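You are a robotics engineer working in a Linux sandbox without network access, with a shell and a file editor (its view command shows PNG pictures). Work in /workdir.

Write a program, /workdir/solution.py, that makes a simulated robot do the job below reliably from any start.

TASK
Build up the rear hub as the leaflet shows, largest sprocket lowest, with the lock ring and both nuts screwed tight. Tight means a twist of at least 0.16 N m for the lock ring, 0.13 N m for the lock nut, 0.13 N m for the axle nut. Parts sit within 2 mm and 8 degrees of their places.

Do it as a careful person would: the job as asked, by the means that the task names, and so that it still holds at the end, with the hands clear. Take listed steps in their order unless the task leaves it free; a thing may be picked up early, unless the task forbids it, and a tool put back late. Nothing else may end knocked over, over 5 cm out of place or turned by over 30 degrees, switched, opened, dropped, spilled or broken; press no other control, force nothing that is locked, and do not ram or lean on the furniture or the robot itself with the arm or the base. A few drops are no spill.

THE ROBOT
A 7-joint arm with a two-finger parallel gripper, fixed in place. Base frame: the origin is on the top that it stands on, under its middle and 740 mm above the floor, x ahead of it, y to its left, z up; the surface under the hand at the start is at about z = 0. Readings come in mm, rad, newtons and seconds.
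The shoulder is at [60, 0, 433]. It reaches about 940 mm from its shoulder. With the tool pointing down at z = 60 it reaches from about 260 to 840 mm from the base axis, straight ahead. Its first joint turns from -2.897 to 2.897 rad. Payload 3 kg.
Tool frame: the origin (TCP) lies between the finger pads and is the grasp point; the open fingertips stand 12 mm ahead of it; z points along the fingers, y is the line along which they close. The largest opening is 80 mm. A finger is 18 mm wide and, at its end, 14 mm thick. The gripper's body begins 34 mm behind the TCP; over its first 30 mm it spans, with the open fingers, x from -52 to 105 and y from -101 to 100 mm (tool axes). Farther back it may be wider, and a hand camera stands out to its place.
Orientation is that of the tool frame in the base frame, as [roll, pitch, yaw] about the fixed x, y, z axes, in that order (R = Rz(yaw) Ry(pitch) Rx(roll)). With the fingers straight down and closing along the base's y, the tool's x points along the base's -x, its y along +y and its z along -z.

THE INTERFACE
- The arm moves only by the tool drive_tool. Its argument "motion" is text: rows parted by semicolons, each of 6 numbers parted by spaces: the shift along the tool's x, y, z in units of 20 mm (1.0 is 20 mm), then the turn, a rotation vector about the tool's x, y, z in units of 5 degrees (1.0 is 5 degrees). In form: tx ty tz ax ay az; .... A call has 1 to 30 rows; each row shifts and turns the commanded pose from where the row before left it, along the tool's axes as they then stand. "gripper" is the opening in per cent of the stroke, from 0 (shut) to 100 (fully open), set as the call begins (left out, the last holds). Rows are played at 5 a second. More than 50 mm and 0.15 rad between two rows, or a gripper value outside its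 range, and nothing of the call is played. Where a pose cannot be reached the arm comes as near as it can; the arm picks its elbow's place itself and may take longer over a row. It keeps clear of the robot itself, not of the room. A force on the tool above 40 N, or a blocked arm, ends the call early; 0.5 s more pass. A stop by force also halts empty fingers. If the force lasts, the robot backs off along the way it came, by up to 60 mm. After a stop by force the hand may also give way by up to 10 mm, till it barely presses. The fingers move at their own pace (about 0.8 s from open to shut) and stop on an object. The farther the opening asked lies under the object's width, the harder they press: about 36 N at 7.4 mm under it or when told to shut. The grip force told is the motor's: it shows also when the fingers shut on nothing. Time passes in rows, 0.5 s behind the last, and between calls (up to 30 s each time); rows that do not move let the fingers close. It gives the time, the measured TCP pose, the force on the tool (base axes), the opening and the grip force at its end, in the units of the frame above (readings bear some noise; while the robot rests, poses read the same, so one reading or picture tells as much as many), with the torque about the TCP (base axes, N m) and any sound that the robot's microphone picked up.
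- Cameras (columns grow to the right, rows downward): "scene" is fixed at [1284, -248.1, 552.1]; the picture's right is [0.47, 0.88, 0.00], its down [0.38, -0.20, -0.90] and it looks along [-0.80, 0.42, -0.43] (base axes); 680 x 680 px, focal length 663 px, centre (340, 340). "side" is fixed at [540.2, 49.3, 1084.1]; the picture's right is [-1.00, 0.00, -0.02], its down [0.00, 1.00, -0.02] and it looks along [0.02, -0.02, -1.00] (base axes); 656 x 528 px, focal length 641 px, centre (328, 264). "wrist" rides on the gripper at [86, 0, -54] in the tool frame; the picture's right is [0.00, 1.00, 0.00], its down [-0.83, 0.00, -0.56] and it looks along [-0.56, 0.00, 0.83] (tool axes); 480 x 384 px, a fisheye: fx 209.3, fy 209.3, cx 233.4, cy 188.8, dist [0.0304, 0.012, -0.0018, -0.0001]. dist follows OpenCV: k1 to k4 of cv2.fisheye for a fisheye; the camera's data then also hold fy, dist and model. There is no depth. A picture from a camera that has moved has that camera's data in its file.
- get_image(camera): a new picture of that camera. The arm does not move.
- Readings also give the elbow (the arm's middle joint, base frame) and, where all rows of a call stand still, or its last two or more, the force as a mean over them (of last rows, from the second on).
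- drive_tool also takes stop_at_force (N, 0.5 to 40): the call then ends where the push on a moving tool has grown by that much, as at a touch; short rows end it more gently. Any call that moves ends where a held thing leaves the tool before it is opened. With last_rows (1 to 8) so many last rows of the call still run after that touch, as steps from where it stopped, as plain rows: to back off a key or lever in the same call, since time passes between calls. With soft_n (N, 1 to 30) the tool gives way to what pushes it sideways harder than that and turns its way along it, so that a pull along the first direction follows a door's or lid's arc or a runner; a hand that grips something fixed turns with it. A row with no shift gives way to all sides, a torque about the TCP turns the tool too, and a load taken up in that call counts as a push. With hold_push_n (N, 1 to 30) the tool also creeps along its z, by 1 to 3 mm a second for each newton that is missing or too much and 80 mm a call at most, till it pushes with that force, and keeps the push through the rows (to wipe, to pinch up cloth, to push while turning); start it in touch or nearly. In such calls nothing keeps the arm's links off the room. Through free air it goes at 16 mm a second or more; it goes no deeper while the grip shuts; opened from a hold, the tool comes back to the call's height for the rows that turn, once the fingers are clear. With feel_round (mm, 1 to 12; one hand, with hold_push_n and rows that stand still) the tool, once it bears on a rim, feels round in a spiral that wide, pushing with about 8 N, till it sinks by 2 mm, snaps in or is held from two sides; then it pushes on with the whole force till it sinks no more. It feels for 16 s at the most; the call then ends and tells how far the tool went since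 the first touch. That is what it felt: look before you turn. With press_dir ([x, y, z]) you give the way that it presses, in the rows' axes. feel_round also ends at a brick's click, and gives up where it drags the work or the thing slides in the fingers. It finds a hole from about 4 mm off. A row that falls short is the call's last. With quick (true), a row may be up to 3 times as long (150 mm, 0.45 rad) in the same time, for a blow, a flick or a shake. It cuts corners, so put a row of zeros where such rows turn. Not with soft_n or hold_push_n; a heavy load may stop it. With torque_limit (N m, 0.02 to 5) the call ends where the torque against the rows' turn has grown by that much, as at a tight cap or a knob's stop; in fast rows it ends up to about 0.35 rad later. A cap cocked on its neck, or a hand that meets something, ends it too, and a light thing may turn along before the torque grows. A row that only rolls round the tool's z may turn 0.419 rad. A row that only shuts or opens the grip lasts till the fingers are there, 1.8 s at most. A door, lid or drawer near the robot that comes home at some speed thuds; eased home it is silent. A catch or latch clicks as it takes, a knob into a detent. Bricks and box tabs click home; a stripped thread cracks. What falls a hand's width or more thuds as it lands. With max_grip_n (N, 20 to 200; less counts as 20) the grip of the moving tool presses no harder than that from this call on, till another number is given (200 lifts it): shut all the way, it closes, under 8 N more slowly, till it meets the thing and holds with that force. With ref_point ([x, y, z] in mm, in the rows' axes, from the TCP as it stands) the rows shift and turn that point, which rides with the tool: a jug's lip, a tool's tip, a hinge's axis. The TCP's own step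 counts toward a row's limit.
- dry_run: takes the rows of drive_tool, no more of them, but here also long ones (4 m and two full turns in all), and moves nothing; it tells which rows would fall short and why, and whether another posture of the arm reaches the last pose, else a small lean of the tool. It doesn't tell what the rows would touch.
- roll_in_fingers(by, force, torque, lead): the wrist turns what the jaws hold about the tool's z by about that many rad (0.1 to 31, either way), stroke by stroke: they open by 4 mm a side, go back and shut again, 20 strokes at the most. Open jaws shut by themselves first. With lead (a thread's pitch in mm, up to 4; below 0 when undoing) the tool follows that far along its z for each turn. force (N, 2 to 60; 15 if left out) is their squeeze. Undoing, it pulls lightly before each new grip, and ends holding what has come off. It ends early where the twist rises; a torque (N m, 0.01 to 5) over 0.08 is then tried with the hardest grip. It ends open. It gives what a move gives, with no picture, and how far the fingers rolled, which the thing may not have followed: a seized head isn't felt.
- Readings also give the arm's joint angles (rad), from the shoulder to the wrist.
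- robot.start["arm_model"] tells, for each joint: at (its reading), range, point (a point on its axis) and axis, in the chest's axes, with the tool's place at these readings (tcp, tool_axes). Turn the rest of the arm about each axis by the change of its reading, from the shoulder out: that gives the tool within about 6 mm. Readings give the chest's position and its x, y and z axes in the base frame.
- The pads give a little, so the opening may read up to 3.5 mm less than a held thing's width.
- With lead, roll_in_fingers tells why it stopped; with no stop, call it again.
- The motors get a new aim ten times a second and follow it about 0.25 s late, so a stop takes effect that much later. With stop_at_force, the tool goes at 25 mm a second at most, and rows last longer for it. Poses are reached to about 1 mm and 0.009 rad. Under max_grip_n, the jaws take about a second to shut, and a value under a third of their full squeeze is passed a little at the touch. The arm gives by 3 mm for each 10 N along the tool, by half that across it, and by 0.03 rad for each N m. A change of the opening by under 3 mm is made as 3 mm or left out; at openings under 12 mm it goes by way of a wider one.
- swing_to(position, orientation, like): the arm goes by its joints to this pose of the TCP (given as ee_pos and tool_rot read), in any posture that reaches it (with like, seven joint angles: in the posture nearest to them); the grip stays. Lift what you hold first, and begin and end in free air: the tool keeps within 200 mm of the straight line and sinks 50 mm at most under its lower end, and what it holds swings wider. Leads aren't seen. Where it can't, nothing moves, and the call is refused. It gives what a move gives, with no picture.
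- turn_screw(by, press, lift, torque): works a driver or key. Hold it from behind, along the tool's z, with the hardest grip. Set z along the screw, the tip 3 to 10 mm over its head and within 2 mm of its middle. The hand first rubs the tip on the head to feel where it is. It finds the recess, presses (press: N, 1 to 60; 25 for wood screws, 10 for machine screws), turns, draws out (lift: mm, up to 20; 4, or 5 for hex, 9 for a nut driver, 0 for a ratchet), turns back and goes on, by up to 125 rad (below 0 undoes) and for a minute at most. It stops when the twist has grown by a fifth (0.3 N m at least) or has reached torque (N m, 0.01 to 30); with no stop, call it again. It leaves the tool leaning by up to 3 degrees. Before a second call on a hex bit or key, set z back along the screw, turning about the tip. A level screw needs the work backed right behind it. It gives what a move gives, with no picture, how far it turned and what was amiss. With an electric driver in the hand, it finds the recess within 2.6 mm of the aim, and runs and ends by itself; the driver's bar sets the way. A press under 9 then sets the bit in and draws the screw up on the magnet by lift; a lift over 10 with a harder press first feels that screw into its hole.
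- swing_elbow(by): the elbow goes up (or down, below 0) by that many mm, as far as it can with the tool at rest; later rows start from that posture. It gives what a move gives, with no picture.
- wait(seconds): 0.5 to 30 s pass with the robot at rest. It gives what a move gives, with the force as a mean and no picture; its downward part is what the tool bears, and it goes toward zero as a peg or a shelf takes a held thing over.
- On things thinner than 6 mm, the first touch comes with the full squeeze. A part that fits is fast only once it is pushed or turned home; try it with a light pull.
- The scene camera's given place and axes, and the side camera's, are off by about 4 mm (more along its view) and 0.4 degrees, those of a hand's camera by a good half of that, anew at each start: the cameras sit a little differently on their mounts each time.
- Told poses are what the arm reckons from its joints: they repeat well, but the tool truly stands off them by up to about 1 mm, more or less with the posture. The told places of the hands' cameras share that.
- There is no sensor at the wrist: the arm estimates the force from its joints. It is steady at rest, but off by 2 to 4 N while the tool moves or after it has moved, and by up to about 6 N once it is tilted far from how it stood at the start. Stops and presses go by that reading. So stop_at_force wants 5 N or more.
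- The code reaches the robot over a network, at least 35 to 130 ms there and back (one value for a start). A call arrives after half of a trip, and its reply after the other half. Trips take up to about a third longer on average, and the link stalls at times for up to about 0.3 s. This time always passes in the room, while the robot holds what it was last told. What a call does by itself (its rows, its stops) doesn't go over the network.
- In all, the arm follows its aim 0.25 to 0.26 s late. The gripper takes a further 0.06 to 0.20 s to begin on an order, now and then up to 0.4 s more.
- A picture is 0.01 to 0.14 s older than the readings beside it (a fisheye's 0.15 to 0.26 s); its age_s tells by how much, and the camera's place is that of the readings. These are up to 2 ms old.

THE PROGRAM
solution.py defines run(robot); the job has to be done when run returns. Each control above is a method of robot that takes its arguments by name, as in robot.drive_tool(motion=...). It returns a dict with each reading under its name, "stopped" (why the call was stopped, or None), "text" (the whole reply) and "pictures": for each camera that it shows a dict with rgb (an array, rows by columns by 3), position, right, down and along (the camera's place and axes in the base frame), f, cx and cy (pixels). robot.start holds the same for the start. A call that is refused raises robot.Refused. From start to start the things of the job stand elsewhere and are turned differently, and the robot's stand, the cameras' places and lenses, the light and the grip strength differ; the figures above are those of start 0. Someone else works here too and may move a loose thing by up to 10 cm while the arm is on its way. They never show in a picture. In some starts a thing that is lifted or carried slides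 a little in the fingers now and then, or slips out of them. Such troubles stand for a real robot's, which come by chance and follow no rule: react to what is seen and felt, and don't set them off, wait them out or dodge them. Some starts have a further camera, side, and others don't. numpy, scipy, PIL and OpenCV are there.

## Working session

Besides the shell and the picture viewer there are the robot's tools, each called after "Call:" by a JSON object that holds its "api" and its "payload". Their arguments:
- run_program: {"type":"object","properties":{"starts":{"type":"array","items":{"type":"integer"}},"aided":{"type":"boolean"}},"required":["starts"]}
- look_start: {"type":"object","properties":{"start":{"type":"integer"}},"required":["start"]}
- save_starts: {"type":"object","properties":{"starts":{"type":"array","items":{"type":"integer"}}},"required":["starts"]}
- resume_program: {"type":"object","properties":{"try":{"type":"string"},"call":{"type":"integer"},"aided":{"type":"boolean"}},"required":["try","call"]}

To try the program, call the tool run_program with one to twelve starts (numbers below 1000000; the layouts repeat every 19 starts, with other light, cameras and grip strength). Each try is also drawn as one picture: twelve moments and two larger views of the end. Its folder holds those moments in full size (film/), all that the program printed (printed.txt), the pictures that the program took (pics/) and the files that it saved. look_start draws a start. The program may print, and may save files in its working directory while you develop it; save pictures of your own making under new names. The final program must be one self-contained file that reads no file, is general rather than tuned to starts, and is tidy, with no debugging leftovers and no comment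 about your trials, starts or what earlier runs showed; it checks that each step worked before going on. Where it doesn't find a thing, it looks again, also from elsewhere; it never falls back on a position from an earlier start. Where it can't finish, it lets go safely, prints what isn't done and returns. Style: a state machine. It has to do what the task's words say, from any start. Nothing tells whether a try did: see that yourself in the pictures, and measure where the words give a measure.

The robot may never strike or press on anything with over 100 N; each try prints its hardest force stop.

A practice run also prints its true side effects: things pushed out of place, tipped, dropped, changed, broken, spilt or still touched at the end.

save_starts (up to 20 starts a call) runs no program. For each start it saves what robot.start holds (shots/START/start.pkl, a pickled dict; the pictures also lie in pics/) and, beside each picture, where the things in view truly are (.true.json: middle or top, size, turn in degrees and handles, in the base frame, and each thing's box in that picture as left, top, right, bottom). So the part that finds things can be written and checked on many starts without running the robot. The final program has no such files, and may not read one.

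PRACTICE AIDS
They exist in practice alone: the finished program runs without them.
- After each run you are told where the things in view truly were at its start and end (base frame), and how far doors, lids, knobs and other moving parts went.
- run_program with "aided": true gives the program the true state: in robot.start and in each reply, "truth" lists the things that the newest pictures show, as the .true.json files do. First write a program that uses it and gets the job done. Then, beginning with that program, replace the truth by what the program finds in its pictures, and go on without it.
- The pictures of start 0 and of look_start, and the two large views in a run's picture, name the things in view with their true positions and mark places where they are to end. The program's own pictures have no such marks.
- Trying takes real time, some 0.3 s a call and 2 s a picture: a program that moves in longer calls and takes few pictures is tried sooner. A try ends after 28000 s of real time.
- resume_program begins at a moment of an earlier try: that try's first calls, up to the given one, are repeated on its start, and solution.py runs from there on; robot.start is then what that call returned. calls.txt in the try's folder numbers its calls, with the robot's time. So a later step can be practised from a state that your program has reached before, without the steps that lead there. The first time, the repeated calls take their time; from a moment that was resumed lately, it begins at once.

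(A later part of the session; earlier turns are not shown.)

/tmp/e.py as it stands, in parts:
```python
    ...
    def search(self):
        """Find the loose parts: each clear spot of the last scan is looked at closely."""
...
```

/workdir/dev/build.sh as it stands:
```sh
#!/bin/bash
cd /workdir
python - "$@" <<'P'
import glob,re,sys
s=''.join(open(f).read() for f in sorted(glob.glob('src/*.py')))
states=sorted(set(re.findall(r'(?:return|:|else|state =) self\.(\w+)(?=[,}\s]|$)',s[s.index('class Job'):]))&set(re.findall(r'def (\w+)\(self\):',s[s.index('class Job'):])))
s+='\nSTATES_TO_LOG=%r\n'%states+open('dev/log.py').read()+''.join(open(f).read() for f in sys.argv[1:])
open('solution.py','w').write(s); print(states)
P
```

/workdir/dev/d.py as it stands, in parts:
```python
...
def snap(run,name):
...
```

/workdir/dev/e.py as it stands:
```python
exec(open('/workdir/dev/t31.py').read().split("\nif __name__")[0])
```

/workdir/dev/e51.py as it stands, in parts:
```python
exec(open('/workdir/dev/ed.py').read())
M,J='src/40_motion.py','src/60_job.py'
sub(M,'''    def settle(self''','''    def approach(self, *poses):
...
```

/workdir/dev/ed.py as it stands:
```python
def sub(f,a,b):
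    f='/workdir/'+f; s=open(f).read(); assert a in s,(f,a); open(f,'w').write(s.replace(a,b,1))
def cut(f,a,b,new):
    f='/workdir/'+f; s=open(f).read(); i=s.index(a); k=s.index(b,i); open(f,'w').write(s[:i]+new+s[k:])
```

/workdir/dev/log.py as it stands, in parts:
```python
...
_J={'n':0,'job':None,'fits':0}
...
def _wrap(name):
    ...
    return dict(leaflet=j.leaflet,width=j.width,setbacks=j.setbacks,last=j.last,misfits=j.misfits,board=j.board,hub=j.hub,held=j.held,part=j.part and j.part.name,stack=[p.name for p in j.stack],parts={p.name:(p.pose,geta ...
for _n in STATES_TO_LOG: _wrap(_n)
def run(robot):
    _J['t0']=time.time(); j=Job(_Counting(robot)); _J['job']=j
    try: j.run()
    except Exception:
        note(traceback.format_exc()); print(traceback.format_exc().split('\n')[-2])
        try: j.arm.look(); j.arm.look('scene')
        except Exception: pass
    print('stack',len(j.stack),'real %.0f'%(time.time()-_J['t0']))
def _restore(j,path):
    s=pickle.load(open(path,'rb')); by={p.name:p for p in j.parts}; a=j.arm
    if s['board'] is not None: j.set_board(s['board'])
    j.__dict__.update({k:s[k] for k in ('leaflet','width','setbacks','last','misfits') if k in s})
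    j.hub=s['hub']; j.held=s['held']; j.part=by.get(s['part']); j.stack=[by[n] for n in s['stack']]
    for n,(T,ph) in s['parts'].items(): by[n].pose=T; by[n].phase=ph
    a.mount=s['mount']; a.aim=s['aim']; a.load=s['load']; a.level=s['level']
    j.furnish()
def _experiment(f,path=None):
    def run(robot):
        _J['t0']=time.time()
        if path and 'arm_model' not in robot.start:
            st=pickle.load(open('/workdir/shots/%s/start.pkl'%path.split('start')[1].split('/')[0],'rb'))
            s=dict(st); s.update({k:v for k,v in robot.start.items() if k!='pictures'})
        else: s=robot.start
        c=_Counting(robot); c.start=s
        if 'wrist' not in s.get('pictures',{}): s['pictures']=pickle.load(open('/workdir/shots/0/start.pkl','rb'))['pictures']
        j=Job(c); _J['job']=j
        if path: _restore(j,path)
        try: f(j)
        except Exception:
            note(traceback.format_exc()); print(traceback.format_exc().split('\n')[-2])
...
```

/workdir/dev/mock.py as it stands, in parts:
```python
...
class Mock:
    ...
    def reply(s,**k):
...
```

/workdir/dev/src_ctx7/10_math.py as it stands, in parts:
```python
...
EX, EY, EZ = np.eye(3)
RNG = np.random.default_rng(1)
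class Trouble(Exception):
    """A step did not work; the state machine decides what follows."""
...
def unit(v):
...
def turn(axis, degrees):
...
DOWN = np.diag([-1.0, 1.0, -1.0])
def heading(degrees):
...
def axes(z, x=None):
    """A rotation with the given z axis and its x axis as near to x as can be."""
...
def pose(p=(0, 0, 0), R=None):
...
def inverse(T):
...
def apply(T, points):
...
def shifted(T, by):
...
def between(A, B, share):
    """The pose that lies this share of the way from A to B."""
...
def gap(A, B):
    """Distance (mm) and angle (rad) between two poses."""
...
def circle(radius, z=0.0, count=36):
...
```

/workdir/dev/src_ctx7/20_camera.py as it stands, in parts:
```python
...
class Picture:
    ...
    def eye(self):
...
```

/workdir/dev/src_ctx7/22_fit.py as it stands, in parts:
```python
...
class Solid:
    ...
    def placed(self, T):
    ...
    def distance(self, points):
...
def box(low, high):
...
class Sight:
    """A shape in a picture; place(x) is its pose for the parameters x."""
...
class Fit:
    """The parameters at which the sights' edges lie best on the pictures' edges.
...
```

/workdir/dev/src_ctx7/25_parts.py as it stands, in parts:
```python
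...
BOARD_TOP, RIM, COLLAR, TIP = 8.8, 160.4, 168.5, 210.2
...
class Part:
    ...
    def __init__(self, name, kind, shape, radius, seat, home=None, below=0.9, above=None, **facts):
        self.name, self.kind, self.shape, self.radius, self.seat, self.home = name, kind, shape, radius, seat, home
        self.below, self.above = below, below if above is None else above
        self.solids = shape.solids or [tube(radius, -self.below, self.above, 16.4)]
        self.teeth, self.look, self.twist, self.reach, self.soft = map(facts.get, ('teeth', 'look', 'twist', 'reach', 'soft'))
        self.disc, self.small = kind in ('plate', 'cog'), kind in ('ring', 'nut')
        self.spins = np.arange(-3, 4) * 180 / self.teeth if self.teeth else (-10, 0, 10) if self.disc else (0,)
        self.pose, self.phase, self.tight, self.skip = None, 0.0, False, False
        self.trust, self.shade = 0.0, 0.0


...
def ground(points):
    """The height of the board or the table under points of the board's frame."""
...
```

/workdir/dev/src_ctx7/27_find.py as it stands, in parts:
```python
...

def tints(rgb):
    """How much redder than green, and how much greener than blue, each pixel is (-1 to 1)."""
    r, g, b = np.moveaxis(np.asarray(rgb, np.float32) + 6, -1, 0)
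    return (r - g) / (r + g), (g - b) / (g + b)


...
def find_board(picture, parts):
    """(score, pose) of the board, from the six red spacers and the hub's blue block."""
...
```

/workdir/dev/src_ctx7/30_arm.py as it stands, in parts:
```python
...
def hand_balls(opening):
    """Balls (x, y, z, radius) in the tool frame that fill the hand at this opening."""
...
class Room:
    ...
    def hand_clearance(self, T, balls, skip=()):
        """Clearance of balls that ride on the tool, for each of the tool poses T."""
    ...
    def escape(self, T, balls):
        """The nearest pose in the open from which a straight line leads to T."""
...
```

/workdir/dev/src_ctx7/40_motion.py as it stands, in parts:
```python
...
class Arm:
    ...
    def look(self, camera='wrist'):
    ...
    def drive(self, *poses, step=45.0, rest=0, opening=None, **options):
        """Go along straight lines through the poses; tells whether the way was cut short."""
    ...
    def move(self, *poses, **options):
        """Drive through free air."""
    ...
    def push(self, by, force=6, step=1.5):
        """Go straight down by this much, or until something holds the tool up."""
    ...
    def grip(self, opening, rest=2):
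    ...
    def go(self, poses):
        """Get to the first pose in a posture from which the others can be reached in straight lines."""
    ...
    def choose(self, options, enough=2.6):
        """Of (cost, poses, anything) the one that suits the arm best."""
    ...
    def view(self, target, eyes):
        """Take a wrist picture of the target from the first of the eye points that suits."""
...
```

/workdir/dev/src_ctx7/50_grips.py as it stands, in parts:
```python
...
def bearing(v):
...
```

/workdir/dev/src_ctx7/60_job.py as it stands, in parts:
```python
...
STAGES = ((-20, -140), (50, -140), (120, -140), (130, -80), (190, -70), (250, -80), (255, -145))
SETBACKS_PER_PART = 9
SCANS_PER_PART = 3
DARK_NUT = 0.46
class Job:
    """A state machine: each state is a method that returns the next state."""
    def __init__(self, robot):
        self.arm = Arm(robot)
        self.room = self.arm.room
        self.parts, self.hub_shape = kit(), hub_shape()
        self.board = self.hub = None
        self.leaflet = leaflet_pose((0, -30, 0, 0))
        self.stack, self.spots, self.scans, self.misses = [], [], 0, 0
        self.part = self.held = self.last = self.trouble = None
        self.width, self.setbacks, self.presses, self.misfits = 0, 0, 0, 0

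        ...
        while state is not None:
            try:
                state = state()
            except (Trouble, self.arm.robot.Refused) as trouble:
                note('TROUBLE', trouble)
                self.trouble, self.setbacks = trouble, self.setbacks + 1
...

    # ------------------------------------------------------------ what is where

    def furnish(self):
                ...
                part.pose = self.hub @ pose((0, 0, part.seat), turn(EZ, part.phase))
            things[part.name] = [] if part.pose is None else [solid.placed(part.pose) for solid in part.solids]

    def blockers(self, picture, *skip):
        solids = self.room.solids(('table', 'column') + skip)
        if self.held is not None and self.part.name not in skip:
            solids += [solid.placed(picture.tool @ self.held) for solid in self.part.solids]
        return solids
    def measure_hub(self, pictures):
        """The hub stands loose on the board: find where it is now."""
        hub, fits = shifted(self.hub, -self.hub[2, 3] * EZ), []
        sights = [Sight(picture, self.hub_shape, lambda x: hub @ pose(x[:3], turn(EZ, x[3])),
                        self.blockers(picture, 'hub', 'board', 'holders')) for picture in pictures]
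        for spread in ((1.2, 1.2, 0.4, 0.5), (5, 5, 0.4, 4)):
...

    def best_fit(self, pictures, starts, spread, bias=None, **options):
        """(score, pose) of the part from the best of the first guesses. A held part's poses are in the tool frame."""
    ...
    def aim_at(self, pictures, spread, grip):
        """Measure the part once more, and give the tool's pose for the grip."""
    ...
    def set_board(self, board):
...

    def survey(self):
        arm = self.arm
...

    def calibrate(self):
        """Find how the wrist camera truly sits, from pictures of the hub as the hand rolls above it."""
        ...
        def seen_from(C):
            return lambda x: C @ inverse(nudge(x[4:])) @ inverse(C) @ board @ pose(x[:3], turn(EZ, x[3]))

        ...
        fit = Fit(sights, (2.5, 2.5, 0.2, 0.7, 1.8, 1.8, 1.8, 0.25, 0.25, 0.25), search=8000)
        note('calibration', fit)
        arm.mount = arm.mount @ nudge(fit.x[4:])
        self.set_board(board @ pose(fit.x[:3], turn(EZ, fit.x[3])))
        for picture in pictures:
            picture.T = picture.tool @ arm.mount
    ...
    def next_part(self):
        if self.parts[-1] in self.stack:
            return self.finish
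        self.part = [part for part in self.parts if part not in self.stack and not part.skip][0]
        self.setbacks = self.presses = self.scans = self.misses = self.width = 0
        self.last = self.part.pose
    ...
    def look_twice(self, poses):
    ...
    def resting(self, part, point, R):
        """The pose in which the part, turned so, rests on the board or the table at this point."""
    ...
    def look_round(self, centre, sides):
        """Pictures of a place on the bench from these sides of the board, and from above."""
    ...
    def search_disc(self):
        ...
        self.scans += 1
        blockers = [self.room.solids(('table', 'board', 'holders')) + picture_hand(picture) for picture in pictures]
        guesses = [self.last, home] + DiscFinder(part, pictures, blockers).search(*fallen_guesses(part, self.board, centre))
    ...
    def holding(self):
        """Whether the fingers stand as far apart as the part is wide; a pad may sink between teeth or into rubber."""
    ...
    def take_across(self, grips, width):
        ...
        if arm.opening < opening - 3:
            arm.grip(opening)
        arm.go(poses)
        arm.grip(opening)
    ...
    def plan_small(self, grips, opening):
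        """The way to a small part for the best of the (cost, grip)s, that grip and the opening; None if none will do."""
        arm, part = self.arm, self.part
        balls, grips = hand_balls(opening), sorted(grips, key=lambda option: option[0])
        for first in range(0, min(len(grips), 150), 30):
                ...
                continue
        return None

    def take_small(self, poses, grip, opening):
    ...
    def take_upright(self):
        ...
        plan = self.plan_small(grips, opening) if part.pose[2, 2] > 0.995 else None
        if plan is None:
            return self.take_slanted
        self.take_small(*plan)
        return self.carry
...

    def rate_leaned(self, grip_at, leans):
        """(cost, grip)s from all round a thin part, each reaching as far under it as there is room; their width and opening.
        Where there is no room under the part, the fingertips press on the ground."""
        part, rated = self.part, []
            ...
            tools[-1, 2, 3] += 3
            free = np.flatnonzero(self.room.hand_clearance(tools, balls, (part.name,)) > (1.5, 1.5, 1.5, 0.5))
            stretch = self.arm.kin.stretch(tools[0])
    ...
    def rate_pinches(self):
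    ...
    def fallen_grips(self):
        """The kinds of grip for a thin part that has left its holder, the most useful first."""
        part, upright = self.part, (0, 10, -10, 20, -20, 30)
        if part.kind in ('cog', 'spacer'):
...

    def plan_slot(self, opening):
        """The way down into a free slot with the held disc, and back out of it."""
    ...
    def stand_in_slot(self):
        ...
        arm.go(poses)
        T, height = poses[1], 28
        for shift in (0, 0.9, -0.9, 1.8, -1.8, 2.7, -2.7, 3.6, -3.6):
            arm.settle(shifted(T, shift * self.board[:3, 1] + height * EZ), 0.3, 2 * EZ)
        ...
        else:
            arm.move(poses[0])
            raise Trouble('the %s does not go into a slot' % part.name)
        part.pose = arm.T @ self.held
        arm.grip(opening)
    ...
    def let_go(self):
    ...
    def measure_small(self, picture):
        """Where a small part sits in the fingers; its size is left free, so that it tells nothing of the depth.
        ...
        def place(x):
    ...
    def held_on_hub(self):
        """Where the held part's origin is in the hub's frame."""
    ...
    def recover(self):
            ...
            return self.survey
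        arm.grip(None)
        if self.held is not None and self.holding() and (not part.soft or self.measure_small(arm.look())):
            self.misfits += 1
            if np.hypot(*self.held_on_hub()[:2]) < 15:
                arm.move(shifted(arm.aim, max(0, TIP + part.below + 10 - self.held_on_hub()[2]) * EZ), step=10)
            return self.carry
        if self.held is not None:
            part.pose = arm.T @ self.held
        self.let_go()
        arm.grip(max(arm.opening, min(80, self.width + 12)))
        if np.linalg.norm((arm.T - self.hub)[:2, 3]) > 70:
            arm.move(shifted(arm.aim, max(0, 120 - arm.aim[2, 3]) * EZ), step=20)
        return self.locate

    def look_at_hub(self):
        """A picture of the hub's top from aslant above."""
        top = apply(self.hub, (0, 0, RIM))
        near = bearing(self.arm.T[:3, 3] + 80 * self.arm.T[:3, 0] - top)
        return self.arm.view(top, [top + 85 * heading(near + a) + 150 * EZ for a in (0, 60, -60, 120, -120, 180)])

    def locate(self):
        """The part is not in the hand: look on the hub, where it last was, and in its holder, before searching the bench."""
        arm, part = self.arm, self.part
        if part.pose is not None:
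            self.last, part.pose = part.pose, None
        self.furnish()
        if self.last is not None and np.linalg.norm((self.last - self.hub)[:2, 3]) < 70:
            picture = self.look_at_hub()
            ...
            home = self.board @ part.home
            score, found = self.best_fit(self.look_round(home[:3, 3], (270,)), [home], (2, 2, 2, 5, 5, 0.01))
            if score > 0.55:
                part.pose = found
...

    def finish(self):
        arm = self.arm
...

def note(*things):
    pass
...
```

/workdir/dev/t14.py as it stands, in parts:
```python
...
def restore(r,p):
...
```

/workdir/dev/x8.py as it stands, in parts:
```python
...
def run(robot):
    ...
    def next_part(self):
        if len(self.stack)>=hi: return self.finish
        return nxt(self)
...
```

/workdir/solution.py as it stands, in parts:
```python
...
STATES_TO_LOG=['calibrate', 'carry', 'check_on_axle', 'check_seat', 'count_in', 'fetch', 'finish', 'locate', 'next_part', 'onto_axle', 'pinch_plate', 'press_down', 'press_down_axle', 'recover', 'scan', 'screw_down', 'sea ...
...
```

```bash
cd /workdir && cat > dev/t61.py <<'E'
exec(open("/workdir/dev/e.py").read())
rng=np.random.default_rng(0); out=[]
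for r in ('020_start57','020_start58','020_start63','020_start65','020_start75'):
    L=open(f'/workdir/runs/{r}/log.txt').read().split('\n'); ns=[]
    for a,b in zip(L,L[1:]):
        m=re.search(r'pic (\d+) wrist',a)
        if m and ' hub x' in b: ns.append(int(m.group(1)))
    for n in rng.choice(ns,14):
        p=snap(r,n); j=restore(r,p); j.held=p.held; j.part={x.name:x for x in j.parts}[p.part]
        d=rng.uniform(15,90); j.hub=shifted(j.hub,heading(rng.uniform(0,360))*d); j.furnish(); s=[]
        def note(*a): s.append(a[1].score)
        try: j.measure_hub([p])
        except Trouble: pass
        out.append(max(s))
print(np.sort(out))
E
python dev/t61.py
```

```text
[0.07 0.07 0.08 0.09 0.1  0.1  0.1  0.11 0.12 0.12 0.12 0.12 0.12 0.12 0.13 0.13 0.13 0.13 0.13 0.13 0.13 0.13 0.13 0.14 0.14 0.14 0.14 0.14 0.14 0.14 0.14 0.14 0.15 0.15 0.15 0.15 0.15 0.15 0.16
 0.16 0.16 0.16 0.16 0.16 0.16 0.16 0.17 0.17 0.18 0.18 0.18 0.18 0.18 0.18 0.18 0.18 0.18 0.19 0.19 0.2  0.2  0.21 0.21 0.21 0.22 0.22 0.23 0.23 0.23 0.27]
```

```bash
cd /workdir && cat > dev/p1.py <<'E'
exec(open('/workdir/dev/ed.py').read())
J='src/60_job.py'
sub(J,"SETBACKS_PER_PART = 9\n","SETBACKS_PER_PART = 10\nSTATES_PER_PART = 250\n")
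cut(J,"        self.width, self.setbacks, self.presses, self.misfits = 0, 0, 0, 0","    # ------------------------------------------------------------ what is where",'''        self.width = self.steps = self.setbacks = self.presses = self.misfits = self.grabs = 0

    def run(self):
        state = self.survey
        while state is not None and self.setbacks <= SETBACKS_PER_PART and self.steps <= STATES_PER_PART:
            self.steps += 1
            try:
                state = state()
            except (Trouble, self.arm.robot.Refused) as trouble:
                note('TROUBLE', trouble)
                self.trouble, self.setbacks, state = trouble, self.setbacks + 1, self.recover
        self.finish()

''')
sub(J,"""[solid.placed(part.pose) for solid in part.solids]

    def blockers(self, picture, *skip):
        solids = self.room.solids(('table', 'column') + skip)""","""[solid.placed(part.pose) for solid in part.solids]
        lost = self.part is not None and self.part.disc and self.part.pose is None and self.held is None
        things['lost disc'] = [box((-400, -300, 0), (400, 200, BOARD_TOP + 2 * self.part.radius)).placed(self.board)] if lost else []

    def blockers(self, picture, *skip):
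        solids = self.room.solids(('table', 'column', 'lost disc') + skip)""")
sub(J,"self.room.solids(('table', 'board', 'holders')) + picture_hand","self.room.solids(('table', 'board', 'holders', 'lost disc')) + picture_hand")
sub(J,"Sight(picture, self.hub_shape, lambda x: hub @ pose(x[:3], turn(EZ, x[3])),\n                        self.blockers(picture, 'hub', 'board', 'holders')) for picture in pictures]",
      "Sight(picture, self.hub_shape, on_ground(hub), self.blockers(picture, 'hub', 'board', 'holders')) for picture in pictures]")
sub(J,"    def best_fit(self, pictures",'''    def follow_hub(self):
        """See from above whether the hub has been moved, and the board with it."""
        old, near = shifted(self.hub, -self.hub[2, 3] * EZ), bearing(self.arm.T[:3, 3] - self.hub[:3, 3])
        picture = self.arm.view(old[:3, 3], [old[:3, 3] + 100 * heading(near + a) + 360 * EZ for a in (0, 90, -90, 180)])

        def fit_hub(T):
            stack = [solid.placed(T @ pose((0, 0, part.seat))) for part in self.stack for solid in part.solids]
            fit = Fit([Sight(picture, self.hub_shape, on_ground(T), stack)], (7, 7, 0.01, 3))
            return fit.score, on_ground(T)(fit.x)

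        def fit_board(T):
            return Fit(self.board_sights(picture, on_ground(T))[1:], (2, 2, 0.01, 1)).score

        score, hub = fit_hub(old)
        note('overview', score, hub[:3, 3] - old[:3, 3])
        rough = find_board(picture, self.parts)[1] if score < 0.34 else None
        if rough is not None:
            starts = [pose(rough[:3, 3] + off, turn(EZ, yaw) @ old[:3, :3]) for off in circle(9, 0, 5) for yaw in range(-30, 31, 6)]
            score, hub = max([(1.25 * score, hub)] + [fit_hub(T) for T in starts], key=lambda result: result[0])
        if score > 0.28 and gap(hub, old)[0] > 5:
            moved = max((hub @ inverse(old), np.eye(4)), key=lambda M: fit_board(M @ self.board))
            note('MOVED', score, hub[:3, 3] - old[:3, 3], moved[:3, 3])
            self.hub, self.board, self.leaflet = hub, moved @ self.board, inverse(moved @ self.board) @ self.board @ self.leaflet
            for part in self.parts:
                part.pose = None if part.pose is None else moved @ part.pose
            self.furnish()

    def best_fit(self, pictures''')
cut(J,"    def survey(self):","    def calibrate(self):",'''    def find_board_in(self, pictures):
        score, board = max((find_board(picture, self.parts) for picture in pictures), key=lambda result: result[0])
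        note('rough board', score)
        if board is None:
            raise Trouble('the board is nowhere to be seen')
        self.set_board(board)

    def survey(self):
        """Find the board roughly from where the cameras are, then from above it."""
        arm = self.arm
        self.find_board_in([arm.look(camera) for camera in arm.robot.start['pictures']])
        over = [[pose(self.board[:3, 3] + 310 * EZ, turn(EZ, yaw) @ DOWN)] for yaw in range(0, 360, 30)]
        arm.go(arm.choose([(RNG.uniform(0, self.setbacks) + 0.2 * gap(poses[0], arm.T)[1], poses) for poses in over])[1])
        picture = arm.look()
        self.find_board_in([picture])
        fit = Fit(self.board_sights(picture, on_ground(self.board)), (7, 7, 0.01, 2), search=5000)
        note('board', fit)
        if fit.score < 0.27:
            raise Trouble('the board can not be made out')
        self.set_board(fit.sights[0].place(fit.x))
        return self.calibrate

    def board_sights(self, picture, place):
        """The hub, and the spacers on their posts."""
        spacers = [part for part in self.parts if part.kind == 'spacer' and part not in self.stack]
        return [Sight(picture, self.hub_shape, place)] + [
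            Sight(picture, part.shape, lambda x, part=part: place(x) @ part.home, self.room.things['hub']) for part in spacers]

''')
sub(J,"@ inverse(C) @ board @ pose(x[:3], turn(EZ, x[3]))","@ inverse(C) @ on_ground(board)(x)")
sub(J,"""        note('calibration', fit)
""","""        note('calibration', fit)
        if fit.score < 0.32:
            raise Trouble('the board is not where it was')
""")
sub(J,"self.set_board(board @ pose(fit.x[:3], turn(EZ, fit.x[3])))","self.set_board(on_ground(board)(fit.x))")
sub(J,"""            return self.finish
        self.part = [""","""            return None
        self.part = [""")
sub(J,"self.setbacks = self.presses = self.scans = self.misses = self.width = 0","self.steps = self.setbacks = self.presses = self.grabs = self.scans = self.misses = self.width = 0")
sub('src/27_find.py',"def tints(rgb):",'''def on_ground(T):
    """The poses near T, by shifts and a turn about the upright."""
    return lambda x: T @ pose(x[:3], turn(EZ, x[3]))


def tints(rgb):''')
# grips
sub(J,"balls, grips = hand_balls(opening), sorted(grips, key=lambda option: option[0])",
      "balls, whim = hand_balls(opening), 0.15 * max(0, self.setbacks - 1)\n        grips = sorted([(cost + RNG.uniform(0, whim), grip) for cost, grip in grips], key=lambda option: option[0])")
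sub(J,"""        if plan is None:
            raise Trouble('the %s lies out of reach' % part.name)
        self.take_small""","""        if plan is None:
            return self.shove
        self.take_small""")
sub(J,"def rate_leaned(self, grip_at, leans):","def rate_leaned(self, grip_at, leans, pressing=False):")
sub(J,"Where there is no room under the part, the fingertips press on the ground.","Where there is no room under the part, pressing fingertips bear on the ground.")
sub(J,"> (1.5, 1.5, 1.5, 0.5))","> (1.5, 1.5, 1.5, 0.5 if pressing else np.inf))")
cut(J,"        part, upright = self.part, (0, 10","        arm.grip(opening)\n        T = self.aim_at(self.look_twice(plan[0])",'''        part, leaned, upright = self.part, (45, 53, 60, 38), (0, 10, -10, 20, -20, 30)
        if part.kind in ('cog', 'spacer'):
            yield self.rate_leaned(diameter_grip, leaned[:3])
        if part.disc:
            yield self.rate_pinches()
        if part.kind == 'plate':
            yield self.rate_leaned(edge_grip, leaned)
        else:
            yield self.rate_leaned(diameter_grip, upright, True)
        if not part.small:
            yield self.rate_leaned(edge_grip, upright, True)
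        if part.disc:
            yield self.rate_leaned(edge_grip, leaned, True)

    def take_fallen(self):
        """Take a disc, a spacer or the washer as it lies; every third time, with the next best kind of grip."""
        arm, part = self.arm, self.part
        self.grabs += 1
        plans = ((self.plan_small(grips, opening), width, opening) for grips, width, opening in self.fallen_grips())
        plans = list(itertools.islice((found for found in plans if found[0]), 1 + (self.grabs % 3 == 0)))
        if not plans:
            return self.shove
        plan, width, opening = plans[-1]
        note('fallen', len(plans), width)
''')
sub(J,"    def plan_slot(self, opening):",'''    def shove(self):
        """Push a part that offers no grip towards open ground with the shut fingers."""
        arm, part, options = self.arm, self.part, []
        rim, balls = apply(part.pose, circle(part.radius, 0, 24)), hand_balls(0)
        outward = unit(part.pose[:3, 3] - apply(self.board, (0, -30, 0)))
        for way, side, lean in itertools.product(heading(np.arange(0, 360, 15)), (1, -1), (0, 20, -20)):
            tips = rim[np.argmin(rim @ way)] - 15 * way - 5 * EZ
            tips[2] = max(tips[2], ground(apply(inverse(self.board), tips)) + 0.8 + abs(lean) / 6)
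            start = pose(tips, turn(np.cross(EZ, way), lean) @ axes(-EZ, side * way)) @ pose((0, 0, -12))
            poses = [shifted(start, 50 * EZ), start, shifted(start, 15 * way), shifted(start, 32 * way)]
            if tips[2] < 100 and self.room.hand_clearance(poses, balls, (part.name,)).min() > 0.5:
                room = self.room.distance(rim + 25 * way, ('table', 'board', part.name)).min()
                options.append((max(0, 20 - room) / 15 + 0.3 * way @ outward + abs(lean) / 80 + RNG.uniform(0, 0.7), poses))
        above, start, _, end = arm.choose(options)[1]
        arm.grip(0)
        arm.go([above, start, end])
        if not arm.drive(start, step=3, stop_at_force=6):
            arm.drive(end, step=3, stop_at_force=10)
        arm.move(between(arm.aim, start, 0.3), shifted(between(arm.aim, start, 0.3), 50 * EZ))
        part.pose = shifted(part.pose, 0.7 * (end - start)[:3, 3])
        raise Trouble('the %s offers no grip' % part.name)

    def plan_slot(self, opening):''')
cut(J,"        T, height = poses[1], 28\n","        else:\n            arm.move(poses[0])\n            raise Trouble('the %s does not go into a slot'",'''        T, across, height, error = poses[1], self.board[:3, 1], 28, 0.0
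        foot = (T @ self.held)[:3, 3] - part.radius * EZ
        untried = []
        for _ in range(40):
            untried = untried or sorted(np.arange(-3.6, 3.7, 0.3), key=abs)
            shift = untried[0] - error
            arm.move(shifted(arm.aim, 3 * EZ), shifted(T, shift * across + height * EZ))
            arm.push(height + 4, 5)
            reached, height = (apply(arm.T @ inverse(T), foot) - foot) @ across, arm.T[2, 3] - T[2, 3] + 3
            note('slot', untried[0], reached, height - 3, arm.reply['force'], arm.opening)
            if height < 14.5:
                break
            untried, error = [place for place in untried if abs(place - reached) > 0.18], reached - shift
''')
cut(J,"        arm.grip(None)\n        if self.held is not None and self.holding()","    def look_at_hub(self):",'''        arm.grip(None)
        if self.held is not None and self.holding() and (not part.soft or self.measure_small(arm.look())):
            self.misfits += 1
            if np.hypot(*self.held_on_hub()[:2]) < 15:
                arm.move(shifted(arm.aim, max(0, TIP + part.below + 10 - self.held_on_hub()[2]) * EZ), step=10)
            self.follow_hub()
            return self.carry
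        if self.held is not None:
            part.pose = arm.T @ self.held
        self.let_go()
        arm.grip(max(arm.opening, min(80, self.width + 12)))
        if np.linalg.norm((arm.T - self.hub)[:2, 3]) > 70:
            arm.move(shifted(arm.aim, max(0, 120 - arm.aim[2, 3]) * EZ), step=20)
        self.lose_sight()
        self.follow_hub()
        return self.locate

    def lose_sight(self):
        if self.part.pose is not None:
            self.last, self.part.pose = self.part.pose, None
        self.furnish()

''')
sub(J,"""        if part.pose is not None:
            self.last, part.pose = part.pose, None
        self.furnish()
        if self.last is not None and np""","""        self.lose_sight()
        if self.last is not None and np""")
sub(J,"""            score, found = self.best_fit(self.look_round(home[:3, 3], (270,)), [home], (2, 2, 2, 5, 5, 0.01))
""","""            leaning = [pose(home[:3, 3] + part.radius * (far * heading(a) - 0.27 * EZ), turn(heading(a + 90), 33))
                       for a in range(0, 360, 30) for far in (0.5, 0.95)]
            score, found = self.best_fit(self.look_round(home[:3, 3], (270,)), [home] + leaning, (2.5, 2.5, 2, 6, 6, 0.01),
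                                         lambda start: 0.05 * (start is home))
""")
cut(J,"    def finish(self):","def note(*things):",'''    def lay_down(self):
        """Let go of what is still held, as low over a free part of the board as the hand gets."""
        arm, part, options = self.arm, self.part, []
        for (x, y), yaw in itertools.product(STAGES, range(0, 360, 45)):
            lying = self.resting(part, apply(self.board, (x, y + 20, 0)), turn(EZ, yaw) @ (arm.T @ self.held)[:3, :3])
            way = [shifted(lying @ inverse(self.held), height * EZ) for height in range(120, -1, -4)]
            free = np.cumprod(self.room.hand_clearance(way, hand_balls(80)) > 2).sum()
            if free:
                options.append(((len(way) - free) / 5, [way[0], way[free - 1]]))
        above, low = poses = arm.choose(options)[1]
        arm.go(poses)
        arm.push(gap(above, low)[0], 6, 4)

    def open_hand(self):
        self.arm.grip(80 if self.held is not None else None)
        self.let_go()

    def draw_back(self):
        out = self.room.escape(self.arm.aim, self.arm.balls())
        self.arm.move(out, shifted(out, max(0, 320 - out[2, 3]) * EZ))

    def finish(self):
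        """Leave the hand empty and clear of the work, and tell how the job stands."""
        for step in [self.lay_down] * (self.held is not None and self.holding()) + [self.open_hand, self.draw_back]:
            try:
                step()
            except (Trouble, self.arm.robot.Refused) as trouble:
                print('While ending: %s.' % trouble)
        missing = [part.name for part in self.parts if part not in self.stack]
        print('Not fitted: %s (%s).' % (', '.join(missing), self.trouble) if missing else 'The hub is built up.')


''')
E
python dev/p1.py && grep -n "skip" src/*.py | grep -v "skip=\|skip)\|in skip\|skip = " ; sed -n '/def resting/,/return pose/p' src/60_job.py
```

```text
src/60_job.py:209:        self.part = [part for part in self.parts if part not in self.stack and not part.skip][0]
    def resting(self, part, point, R):
        """The pose in which the part, turned so, rests on the board or the table at this point."""
        edges = apply(inverse(self.board), point * (1, 1, 0) + part.shape.sharp[:, 0] @ R.T)
        return pose((*point[:2], (ground(edges) - edges[:, 2]).max() - 0.3), R)
```

```bash
cd /workdir && cat > dev/p2.py <<'E'
exec(open('/workdir/dev/ed.py').read())
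J='src/60_job.py'
sub(J,"if part not in self.stack and not part.skip][0]","if part not in self.stack][0]")
sub('src/25_parts.py',"self.pose, self.phase, self.tight, self.skip = None, 0.0, False, False","self.pose, self.phase, self.tight = None, 0.0, False")
sub(J,"""        picture = self.arm.view(old[:3, 3], [old[:3, 3] + 100 * heading(near + a) + 360 * EZ for a in (0, 90, -90, 180)])
""","""        try:
            picture = self.arm.view(old[:3, 3], [old[:3, 3] + 100 * heading(near + a) + 360 * EZ for a in (0, 90, -90, 180)])
        except Trouble:
            return
""")
L='dev/log.py'
sub(L,"%path.split('start')[1].split('/')[0],'rb'))","%(int(path.split('start')[1].split('/')[0])%19),'rb'))")
sub(L,"for _n in STATES_TO_LOG: _wrap(_n)","""for _n in STATES_TO_LOG: _wrap(_n)
_finish=Job.finish
def _dev_finish(j):
    note('== finish',j.part.name if j.part else '','real %.0f'%(time.time()-_J['t0'])); _finish(j)
    try:
        if j.hub is not None:
            if len(j.stack)<len(j.parts): j.arm.view(apply(j.board,(-100,-60,0)),apply(j.board,[(-100,-100,380)]))
            else: top=apply(j.hub,(0,0,165)); j.arm.view(top,[top+150*heading(a)+60*EZ for a in (180,120,240,90,270)])
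    except Exception: pass
    j.arm.look('scene')
Job.finish=_dev_finish
def _go_on(j,state,until=None):
    "run the machine from this state; until(j) ends it"
    nxt=Job.next_part
    if until: Job.next_part=lambda s: None if until(s) else nxt(s)
    j.survey=state; j.run()""")
sub('dev/x8.py',"if len(self.stack)>=hi: return self.finish","if len(self.stack)>=hi: return None")
E
python dev/p2.py; ls shots | tr '\n' ' '; python dev/flow.py 023 | cut -c1-330; cat runs/023_start90/calls.txt | sed -n 103,107p | cut -c1-120
```

```text
0 1 10 1000 1001 1002 1003 11 12 13 14 15 16 17 18 19 2 20 21 22 23 24 25 26 27 28 3 38 4 5 50001 50002 57 6 7 777777 8 9 999999 # 023_start88
  18 tooth : tc DROP sd (0.66 z42 t27) TF  tr
  spacer 4: ts DROP s TF [c334 lies out of reach] s TF [c345 lies out of reach] s TF [c356 lies out of reach] s TF [c367 lies out of reach] s TF [c378 lies out of reach] s TF [c389 lies out of reach] s TF [c400 lies out of reach] s TF [c411 lies out of reach] s TF [c422 lies out of reach]
# 023_start89
  18 tooth : tc DROP sd (0.63 z20 t17) TF  tr
  spacer 4: ts DROP TF  tr
  16 tooth : tc DROP sd (0.51 z44 t37) TF  tr
  spacer 5: ts DROP TF  tr
  14 tooth : tc DROP sd (0.59 z10 t0) TF touch [c503 the fingers have missed] sd (0.57 z10 t1) TF  [c524 the fingers have missed] sd (0.62 z10 t1) TF  [c550 SLIP] sd (0.64 z10 t0) TF  [c574 SLIP] sd (0.64 z10 t1) TF  [c596 the fingers have missed] sd (0.64 z10 t0) TF  [c620 SLIP] sd (0.63 z10 t0) TF  [c642 SLIP] sd (0.62 z10 t1)
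# 023_start90
  spoke gua: pp DROP sd (0.62 z69 t90) pp tp
  28 tooth : pp DROP sd (0.60 z20 t19) TF  SLOT [c146 does not go into a slot] SLOT [c191 does not go into a slot] SLOT sd (0.48 z67 t88) pp tp
  spacer 1: ts [c244 the arm was stopped: the arm] TF  DROP TF  tr
  24 tooth : pp DROP sd (0.49 z59 t90) pp tp
  spacer 2: ts DROP s scan s scan s scan s scan [c448 is nowhere to be seen] s scan [c459 is nowhere to be seen] s scan [c470 is nowhere to be seen] s scan [c481 is nowhere to be seen] s scan [c492 is nowhere to be seen] s scan [c503 is nowhere to be seen] s scan [c514 is nowhere to be seen] s scan [c525 is nowhere to be seen] s
# 023_start91
  spoke gua: pp tp [c41 SLIP] pd
  18 tooth : tc DROP sd (0.42 z47 t88) tc tr
  spacer 4: ts DROP TF  tr
  16 tooth : tc DROP sd (0.71 z27 t0) TF  tr
  spacer 5: ts DROP TF  tr
  14 tooth : tc DROP sd (0.63 z20 t18) TF  tr pd
  spacer 6: ts DROP TF  tr
  12 tooth : tc DROP sd (0.73 z10 t0) TF touch SLOT [c627 no free way for the arm] SLOT [c629 no free way for the arm] SLOT [c676 does not go into a slot] SLOT [c678 out of reach] SLOT [c680 out of reach] SLOT [c682 out of reach] SLOT [c684 out of reach] SLOT [c686 out of reach] SLOT [c688 out of reach]
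# 023_start92
  spoke gua: pp DROP sd (0.70 z79 t60) TF  tp
  28 tooth : pp DROP sd (0.43 z22 t21) TF  SLOT [c147 does not go into a slot] SLOT sd (0.40 z67 t89) pp tp
  spacer 1: ts DROP s scan s TF  tr
  24 tooth : pp DROP sd (0.72 z22 t14) TF  SLOT sd (0.42 z59 t88) pp tp
  spacer 2: ts DROP s TF touch UP s TF  tr
  21 tooth : pp DROP sd (0.43 z50 t67) TF  tp
  spacer 3: ts DROP s scan s TF touch UP s TF  tr
# 023_start93
  18 tooth : tc DROP sd (0.57 z21 t17) TF  tr
  spacer 4: ts DROP TF  tr
  16 tooth : tc DROP sd (0.50 z45 t36) TF  tr
  spacer 5: ts DROP TF  tr
  14 tooth : tc DROP sd (0.60 z8 t13) TF  tr pd
  spacer 6: ts DROP TF  tr
  12 tooth : tc DROP sd (0.53 z20 t22) TF touch tr
# 023_start94
  18 tooth : tc DROP sd (0.63 z21 t17) TF  SLOT [c326 does not go into a slot] SLOT sd (0.42 z47 t90) tc tr
  spacer 4: ts DROP TF  tr
  16 tooth : tc DROP sd (0.56 z44 t36) TF  tr
  spacer 5: ts DROP TF  tr
  14 tooth : tc DROP sd (0.62 z10 t0) TF touch [c597 SLIP] sd (0.68 z10 t0) TF  [c620 SLIP] sd (0.64 z18 t16) TF  SLOT sd (0.42 z39 t90) tc tr
  spacer 6: ts DROP TF  tr
  12 tooth : tc DROP sd (0.53 z21 t23) TF  tr
# 023_start95
  spoke gua: pp DROP sd (0.47 z70 t90) pp [c40 is not where it was] sd (0.34 z64 t87) sd (0.56 z70 t88) pp tp [c78 SLIP] sd (0.83 z18 t16) TF [c92 lies out of reach] sd (0.84 z18 t16) TF [c101 lies out of reach] sd (0.81 z18 t16) TF [c110 lies out of reach] sd (0.84 z17 t16) TF [c119 lies out of reach] sd (0.80 z18 t16) TF [c128
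103 175.7 s drive_tool
104 177.1 s drive_tool
105 178.4 s drive_tool
106 178.5 s get_image
107 182.1 s swing_to
```

```bash
cd /workdir && grep -h -A1 "DROP" runs/023_start90/log.txt | grep "spacer 2" -A1 | cut -c1-80; grep "== recover" runs/023_start90/log.txt | grep "spacer 2" | head -1; grep "== recover" runs/023_start89/log.txt | grep "14 tooth" | head -1;  grep "== recover" runs/023_start91/log.txt | grep "12 tooth" | head -1; grep "== recover" runs/023_start88/log.txt | grep "spacer 4" | head -1;  grep "== recover" runs/023_start95/log.txt | sed -n 3p
cat > dev/xr.py <<'E'

def run(robot):
    import re
    t=float(robot.start['t']); found=[]
    for r,c,state,more in RESUMES:
        for l in open('/workdir/runs/%s/calls.txt'%r):
            w=l.split()
            if w and w[0]==str(c): found.append((abs(float(w[1])-t),r,c,state,more))
    _,r,c,state,more=min(found)
    def f(j):
        _J['tmax']=t+1200; n=len(j.stack); j.setbacks=min(j.setbacks,1); print('resumed',r,c); note('resumed',r,c)
        nxt=Job.next_part; Job.next_part=lambda s: None if len(s.stack)>=n+more else nxt(s)
        j.survey=getattr(j,state); j.run(); print('fitted',len(j.stack)-n)
    _experiment(f,'/workdir/runs/%s/state_%04d.pkl'%(r,c))(robot)
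RESUMES=eval(open('/workdir/dev/resumes.txt').read())
E
```

```text
 660.4 c380 DROP spacer 2 lift 
 660.4 c380 TROUBLE dropped on purpose 
 660.4 c380 == recover spacer 2 real 795 cpu 155 
 755.6 c478 == recover 14 tooth sprocket real 879 cpu 150 
 976.3 c597 == recover 12 tooth sprocket real 1118 cpu 203 
 487.3 c315 == recover spacer 4 real 508 cpu 85 
 128.5 c78 == recover spoke guard real 132 cpu 36 
```

```bash
cd /workdir && cat > dev/resumes.txt <<'E'
[('023_start90',105,'stand_in_slot',1),('023_start90',380,'recover',1),('023_start89',478,'recover',1),('023_start91',597,'recover',1),('023_start88',315,'recover',1),('023_start95',78,'recover',1)]
E
dev/build.sh dev/xr.py && python -c "import solution"
```

```text
['calibrate', 'carry', 'check_on_axle', 'check_seat', 'count_in', 'fetch', 'locate', 'next_part', 'onto_axle', 'pinch_plate', 'press_down', 'press_down_axle', 'scan', 'screw_down', 'search', 'search_disc', 'shove', 'slide_on', 'stand_in_slot', 'stand_up', 'survey', 'take_cog', 'take_fallen', 'take_slanted', 'take_spacer', 'thread_plate', 'thread_ring']
```

Call:
{"api": "resume_program", "payload": {"try": "023_start90", "call": 105, "aided": true}}

```text
start 90: the program ran to its end; ended at 295 s after 57 calls; force stops 0; side effects: none; picture: runs/024_start90/film.png
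truly, at the start (base frame, mm): spoke guard middle [345.0, 170.0, 71.0], turned 0.0 degrees; twenty-eight tooth sprocket middle [315.0, 120.0, 67.0], turned 0.0 degrees; sprocket spacer middle [630.0, 153.0, 27.0], turned 0.0 degrees; twenty-four tooth sprocket middle [380.0, 73.0, 59.0], turned 0.0 degrees; sprocket spacer middle [705.0, 153.0, 27.0], turned 0.0 degrees; twenty-one tooth sprocket middle [295.0, 33.0, 53.0], turned 0.0 degrees; sprocket spacer middle [780.0, 153.0, 27.0], turned 0.0 degrees; eighteen tooth sprocket middle [390.0, -3.0, 47.0], turned 0.0 degrees; sprocket spacer middle [630.0, 78.0, 27.0], turned 0.0 degrees; sixteen tooth sprocket middle [295.0, -35.0, 43.0], turned 0.0 degrees; sprocket spacer middle [705.0, 78.0, 27.0], turned 0.0 degrees; fourteen tooth sprocket middle [390.0, -70.0, 39.0], turned 0.0 degrees; sprocket spacer middle [780.0, 78.0, 27.0], turned 0.0 degrees; twelve tooth sprocket middle [305.0, -85.0, 35.0], turned 0.0 degrees; dust seal middle [705.0, 0.0, 13.0], turned 0.0 degrees; axle sleeve middle [733.0, 40.0, 15.0], turned -22.0 degrees
truly, at the end (base frame, mm): spoke guard middle [520.0, 75.0, 128.0], turned 40.0 degrees; twenty-eight tooth sprocket middle [520.0, 75.0, 130.0], turned 161.0 degrees; sprocket spacer middle [630.0, 153.0, 27.0], turned 0.0 degrees; twenty-four tooth sprocket middle [380.0, 73.0, 59.0], turned 0.0 degrees; sprocket spacer middle [705.0, 153.0, 27.0], turned 0.0 degrees; twenty-one tooth sprocket middle [295.0, 33.0, 53.0], turned 0.0 degrees; sprocket spacer middle [780.0, 153.0, 27.0], turned 0.0 degrees; eighteen tooth sprocket middle [390.0, -3.0, 47.0], turned 0.0 degrees; sprocket spacer middle [630.0, 78.0, 27.0], turned 0.0 degrees; sixteen tooth sprocket middle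 [295.0, -35.0, 43.0], turned 0.0 degrees; sprocket spacer middle [705.0, 78.0, 27.0], turned 0.0 degrees; fourteen tooth sprocket middle [390.0, -70.0, 39.0], turned 0.0 degrees; sprocket spacer middle [780.0, 78.0, 27.0], turned 0.0 degrees; twelve tooth sprocket middle [305.0, -85.0, 35.0], turned 0.0 degrees; dust seal middle [705.0, 0.0, 13.0], turned 0.0 degrees; axle sleeve middle [733.0, 40.0, 15.0], turned -22.0 degrees
resumed 023_start90 105
Not fitted: spacer 1, 24 tooth sprocket, spacer 2, 21 tooth sprocket, spacer 3, 18 tooth sprocket, spacer 4, 16 tooth sprocket, spacer 5, 14 tooth sprocket, spacer 6, 12 tooth sprocket, lock ring, dust seal, axle sleeve, lock nut, washer, axle nut (None).
fitted 1
```

Call:
{"api": "resume_program", "payload": {"try": "023_start95", "call": 78, "aided": true}}

```text
start 95: the program ran to its end; ended at 326 s after 117 calls; force stops 0; side effects: none; picture: runs/025_start95/film.png
truly, at the start (base frame, mm): spoke guard middle [345.0, 170.0, 71.0], turned 0.0 degrees; twenty-eight tooth sprocket middle [315.0, 120.0, 67.0], turned 0.0 degrees; sprocket spacer middle [630.0, 153.0, 27.0], turned 0.0 degrees; twenty-four tooth sprocket middle [380.0, 73.0, 59.0], turned 0.0 degrees; sprocket spacer middle [705.0, 153.0, 27.0], turned 0.0 degrees; twenty-one tooth sprocket middle [295.0, 33.0, 53.0], turned 0.0 degrees; sprocket spacer middle [780.0, 153.0, 27.0], turned 0.0 degrees; eighteen tooth sprocket middle [390.0, -3.0, 47.0], turned 0.0 degrees; sprocket spacer middle [630.0, 78.0, 27.0], turned 0.0 degrees; sixteen tooth sprocket middle [295.0, -35.0, 43.0], turned 0.0 degrees; sprocket spacer middle [705.0, 78.0, 27.0], turned 0.0 degrees; fourteen tooth sprocket middle [390.0,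 -70.0, 39.0], turned 0.0 degrees; sprocket spacer middle [780.0, 78.0, 27.0], turned 0.0 degrees; twelve tooth sprocket middle [305.0, -85.0, 35.0], turned 0.0 degrees; dust seal middle [678.0, -110.0, 11.0], turned -9.0 degrees; axle sleeve middle [723.0, -114.0, 10.0], turned 45.0 degrees
truly, at the end (base frame, mm): spoke guard middle [532.0, 48.0, 128.0], turned 103.0 degrees; twenty-eight tooth sprocket middle [326.0, 81.0, 67.0], turned 2.0 degrees; sprocket spacer middle [639.0, 131.0, 27.0], turned 3.0 degrees; twenty-four tooth sprocket middle [393.0, 38.0, 59.0], turned 2.0 degrees; sprocket spacer middle [714.0, 134.0, 27.0], turned 3.0 degrees; twenty-one tooth sprocket middle [310.0, -6.0, 53.0], turned 2.0 degrees; sprocket spacer middle [789.0, 138.0, 27.0], turned 2.0 degrees; eighteen tooth sprocket middle [406.0, -37.0, 47.0], turned 3.0 degrees; sprocket spacer middle [643.0, 56.0, 27.0], turned 3.0 degrees; sixteen tooth sprocket middle [313.0, -73.0, 43.0], turned 3.0 degrees; sprocket spacer middle [718.0, 59.0, 27.0], turned 3.0 degrees; fourteen tooth sprocket middle [409.0, -104.0, 39.0], turned 3.0 degrees; sprocket spacer middle [792.0, 63.0, 27.0], turned 3.0 degrees; twelve tooth sprocket middle [327.0, -123.0, 35.0], turned 3.0 degrees; dust seal middle [696.0, -128.0, 12.0], turned -25.0 degrees; axle sleeve middle [723.0, -130.0, 8.0], turned 3.0 degrees
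resumed 023_start95 78
Not fitted: 28 tooth sprocket, spacer 1, 24 tooth sprocket, spacer 2, 21 tooth sprocket, spacer 3, 18 tooth sprocket, spacer 4, 16 tooth sprocket, spacer 5, 14 tooth sprocket, spacer 6, 12 tooth sprocket, lock ring, dust seal, axle sleeve, lock nut, washer, axle nut (None).
fitted 1
```

```bash
cd /workdir && sed -i "s/^s+='\\\\nSTATES_TO_LOG=%r\\\\n'%states/states=sorted(set(states)|{'recover','take_upright'})\ns+='\\\\nSTATES_TO_LOG=%r\\\\n'%states/; s/; print(states)//" dev/build.sh && cat dev/build.sh | tail -4; grep -E "slot |overview|MOVED|==|TROUBLE|disc at" runs/024_start90/log.txt | cut -c1-110 | head -30; echo; grep -E "slot |overview|MOVED|==|TROUBLE|disc at|drive_tool" runs/025_start95/log.txt | cut -c1-130 | head -60
```

```text
states=sorted(set(states)|{'recover','take_upright'})
s+='\nSTATES_TO_LOG=%r\n'%states+open('dev/log.py').read()+''.join(open(f).read() for f in sys.argv[1:])
open('solution.py','w').write(s)
P
 178.4 c0 == stand_in_slot 28 tooth sprocket real 0 cpu 1 
 195.1 c9 slot -0.00 -0.15 14.84 [-1.6, 1.3, -0.8] 41.80 
 199.7 c11 slot 0.30 0.40 -0.86 [-1.6, 1.1, 2.4] 41.80 
 202.1 c13 == locate 28 tooth sprocket real 27 cpu 3 
 202.1 c13 == search_disc 28 tooth sprocket real 27 cpu 3 
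 214.9 c24 disc at 0.46 [-203.3    43.72   66.68] tilt 88.57 
 214.9 c24 == fetch 28 tooth sprocket real 50 cpu 19 
 214.9 c24 == pinch_plate 28 tooth sprocket real 50 cpu 19 
 261.4 c32 == thread_plate 28 tooth sprocket real 93 cpu 43 
 288.1 c51 == check_seat 28 tooth sprocket real 122 cpu 45 
 288.1 c52 == count_in 28 tooth sprocket real 124 cpu 46 
 288.1 c52 == finish 28 tooth sprocket real 124 

 133.4 c5 overview 0.14 [10.22 -3.61 -0.  ] 
 133.4 c5 MOVED 0.55 [ 11.77 -27.39   0.  ] [ 16.9  -56.97   0.  ] 
 133.4 c5 == locate spoke guard real 15 cpu 12 
 133.4 c5 == search_disc spoke guard real 15 cpu 12 
 171.1 c24 disc at 0.83 [-144.15  130.99   17.74] tilt 16.22 
 171.1 c24 == fetch spoke guard real 43 cpu 24 
 171.1 c24 == take_fallen spoke guard real 43 cpu 24 
 198.8 c36 == carry spoke guard real 58 cpu 27 
 198.8 c36 == stand_in_slot spoke guard real 58 cpu 27 
 214.1 c47     drive_tool stopped in row 11: the force on the tool changed by as much as was asked; the commanded pose now lies on
 216.9 c47 slot -0.00 0.24 15.38 [-2.3, -1.2, -0.3] 43.80 
 218.0 c49     drive_tool stopped in row 4: the force on the tool changed by as much as was asked; the commanded pose now lies on 
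 219.5 c49 slot -0.00 -0.26 15.28 [-2.0, -0.1, -1.5] 43.80 
 220.7 c51     drive_tool stopped in row 4: the force on the tool changed by as much as was asked; the commanded pose now lies on 
 222.1 c51 slot -0.00 0.41 14.98 [-3.9, -0.6, -1.6] 43.80 
 223.1 c53     drive_tool stopped in row 4: the force on the tool changed by as much as was asked; the commanded pose now lies on 
 224.6 c53 slot -0.00 0.06 15.28 [-3.4, -0.2, -0.9] 43.80 
 225.7 c55     drive_tool stopped in row 4: the force on the tool changed by as much as was asked; the commanded pose now lies on 
 227.1 c55 slot 0.60 0.49 14.78 [-1.5, 0.0, -2.2] 43.80 
 228.2 c57     drive_tool stopped in row 4: the force on the tool changed by as much as was asked; the commanded pose now lies on 
 229.6 c57 slot -0.60 -0.90 15.18 [-1.7, -0.2, -2.2] 43.80 
 230.6 c59     drive_tool stopped in row 4: the force on the tool changed by as much as was asked; the commanded pose now lies on 
 232.1 c59 slot -0.60 0.23 15.38 [-1.8, 0.8, -0.2] 43.80 
 233.1 c61     drive_tool stopped in row 4: the force on the tool changed by as much as was asked; the commanded pose now lies on 
 234.6 c61 slot -0.60 -0.96 15.38 [-1.6, 1.0, 0.2] 43.80 
 235.6 c63     drive_tool stopped in row 4: the force on the tool changed by as much as was asked; the commanded pose now lies on 
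 236.9 c63 slot -0.60 -1.28 15.38 [-1.6, 0.7, -2.2] 43.80 
 238.0 c65     drive_tool stopped in row 4: the force on the tool changed by as much as was asked; the commanded pose now lies on 
 239.4 c65 slot -0.60 0.18 14.88 [-0.6, -1.8, -1.9] 43.80 
 240.5 c67     drive_tool stopped in row 4: the force on the tool changed by as much as was asked; the commanded pose now lies on 
 241.9 c67 slot -0.60 -0.99 15.38 [-1.1, -0.6, 1.6] 43.80 
 242.9 c69     drive_tool stopped in row 4: the force on the tool changed by as much as was asked; the commanded pose now lies on 
 244.3 c69 slot -0.60 -0.46 15.48 [-2.1, 0.2, 1.1] 43.80 
 245.4 c71     drive_tool stopped in row 4: the force on the tool changed by as much as was asked; the commanded pose now lies on 
 246.9 c71 slot 0.90 1.27 15.28 [-2.7, 0.0, -0.1] 43.80 
 247.9 c73     drive_tool stopped in row 14: the force on the tool changed by as much as was asked; the commanded pose now lies on
 251.4 c73 slot 0.90 0.79 -0.72 [-1.8, -0.5, -0.5] 43.80 
 253.9 c75 == locate spoke guard real 113 cpu 30 
 253.9 c75 == search_disc spoke guard real 113 cpu 30 
 271.6 c86 disc at 0.72 [-175.21   95.94   70.82] tilt 89.63 
 271.6 c86 == fetch spoke guard real 133 cpu 41 
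 271.6 c86 == pinch_plate spoke guard real 133 cpu 41 
 292.2 c94 == thread_plate spoke guard real 146 cpu 42 
 317.7 c111 == check_seat spoke guard real 171 cpu 45 
 317.7 c112 == count_in spoke guard real 173 cpu 47 
 317.7 c112 == finish spoke guard real 173 
```

```bash
cd /workdir && sed -i 's/if abs(place - reached) > 0.18\], reached - shift/if abs(place - reached) > 0.18], (error + reached - shift) \/ 2/' src/60_job.py && dev/build.sh dev/xr.py
```

```text
(no output)
```

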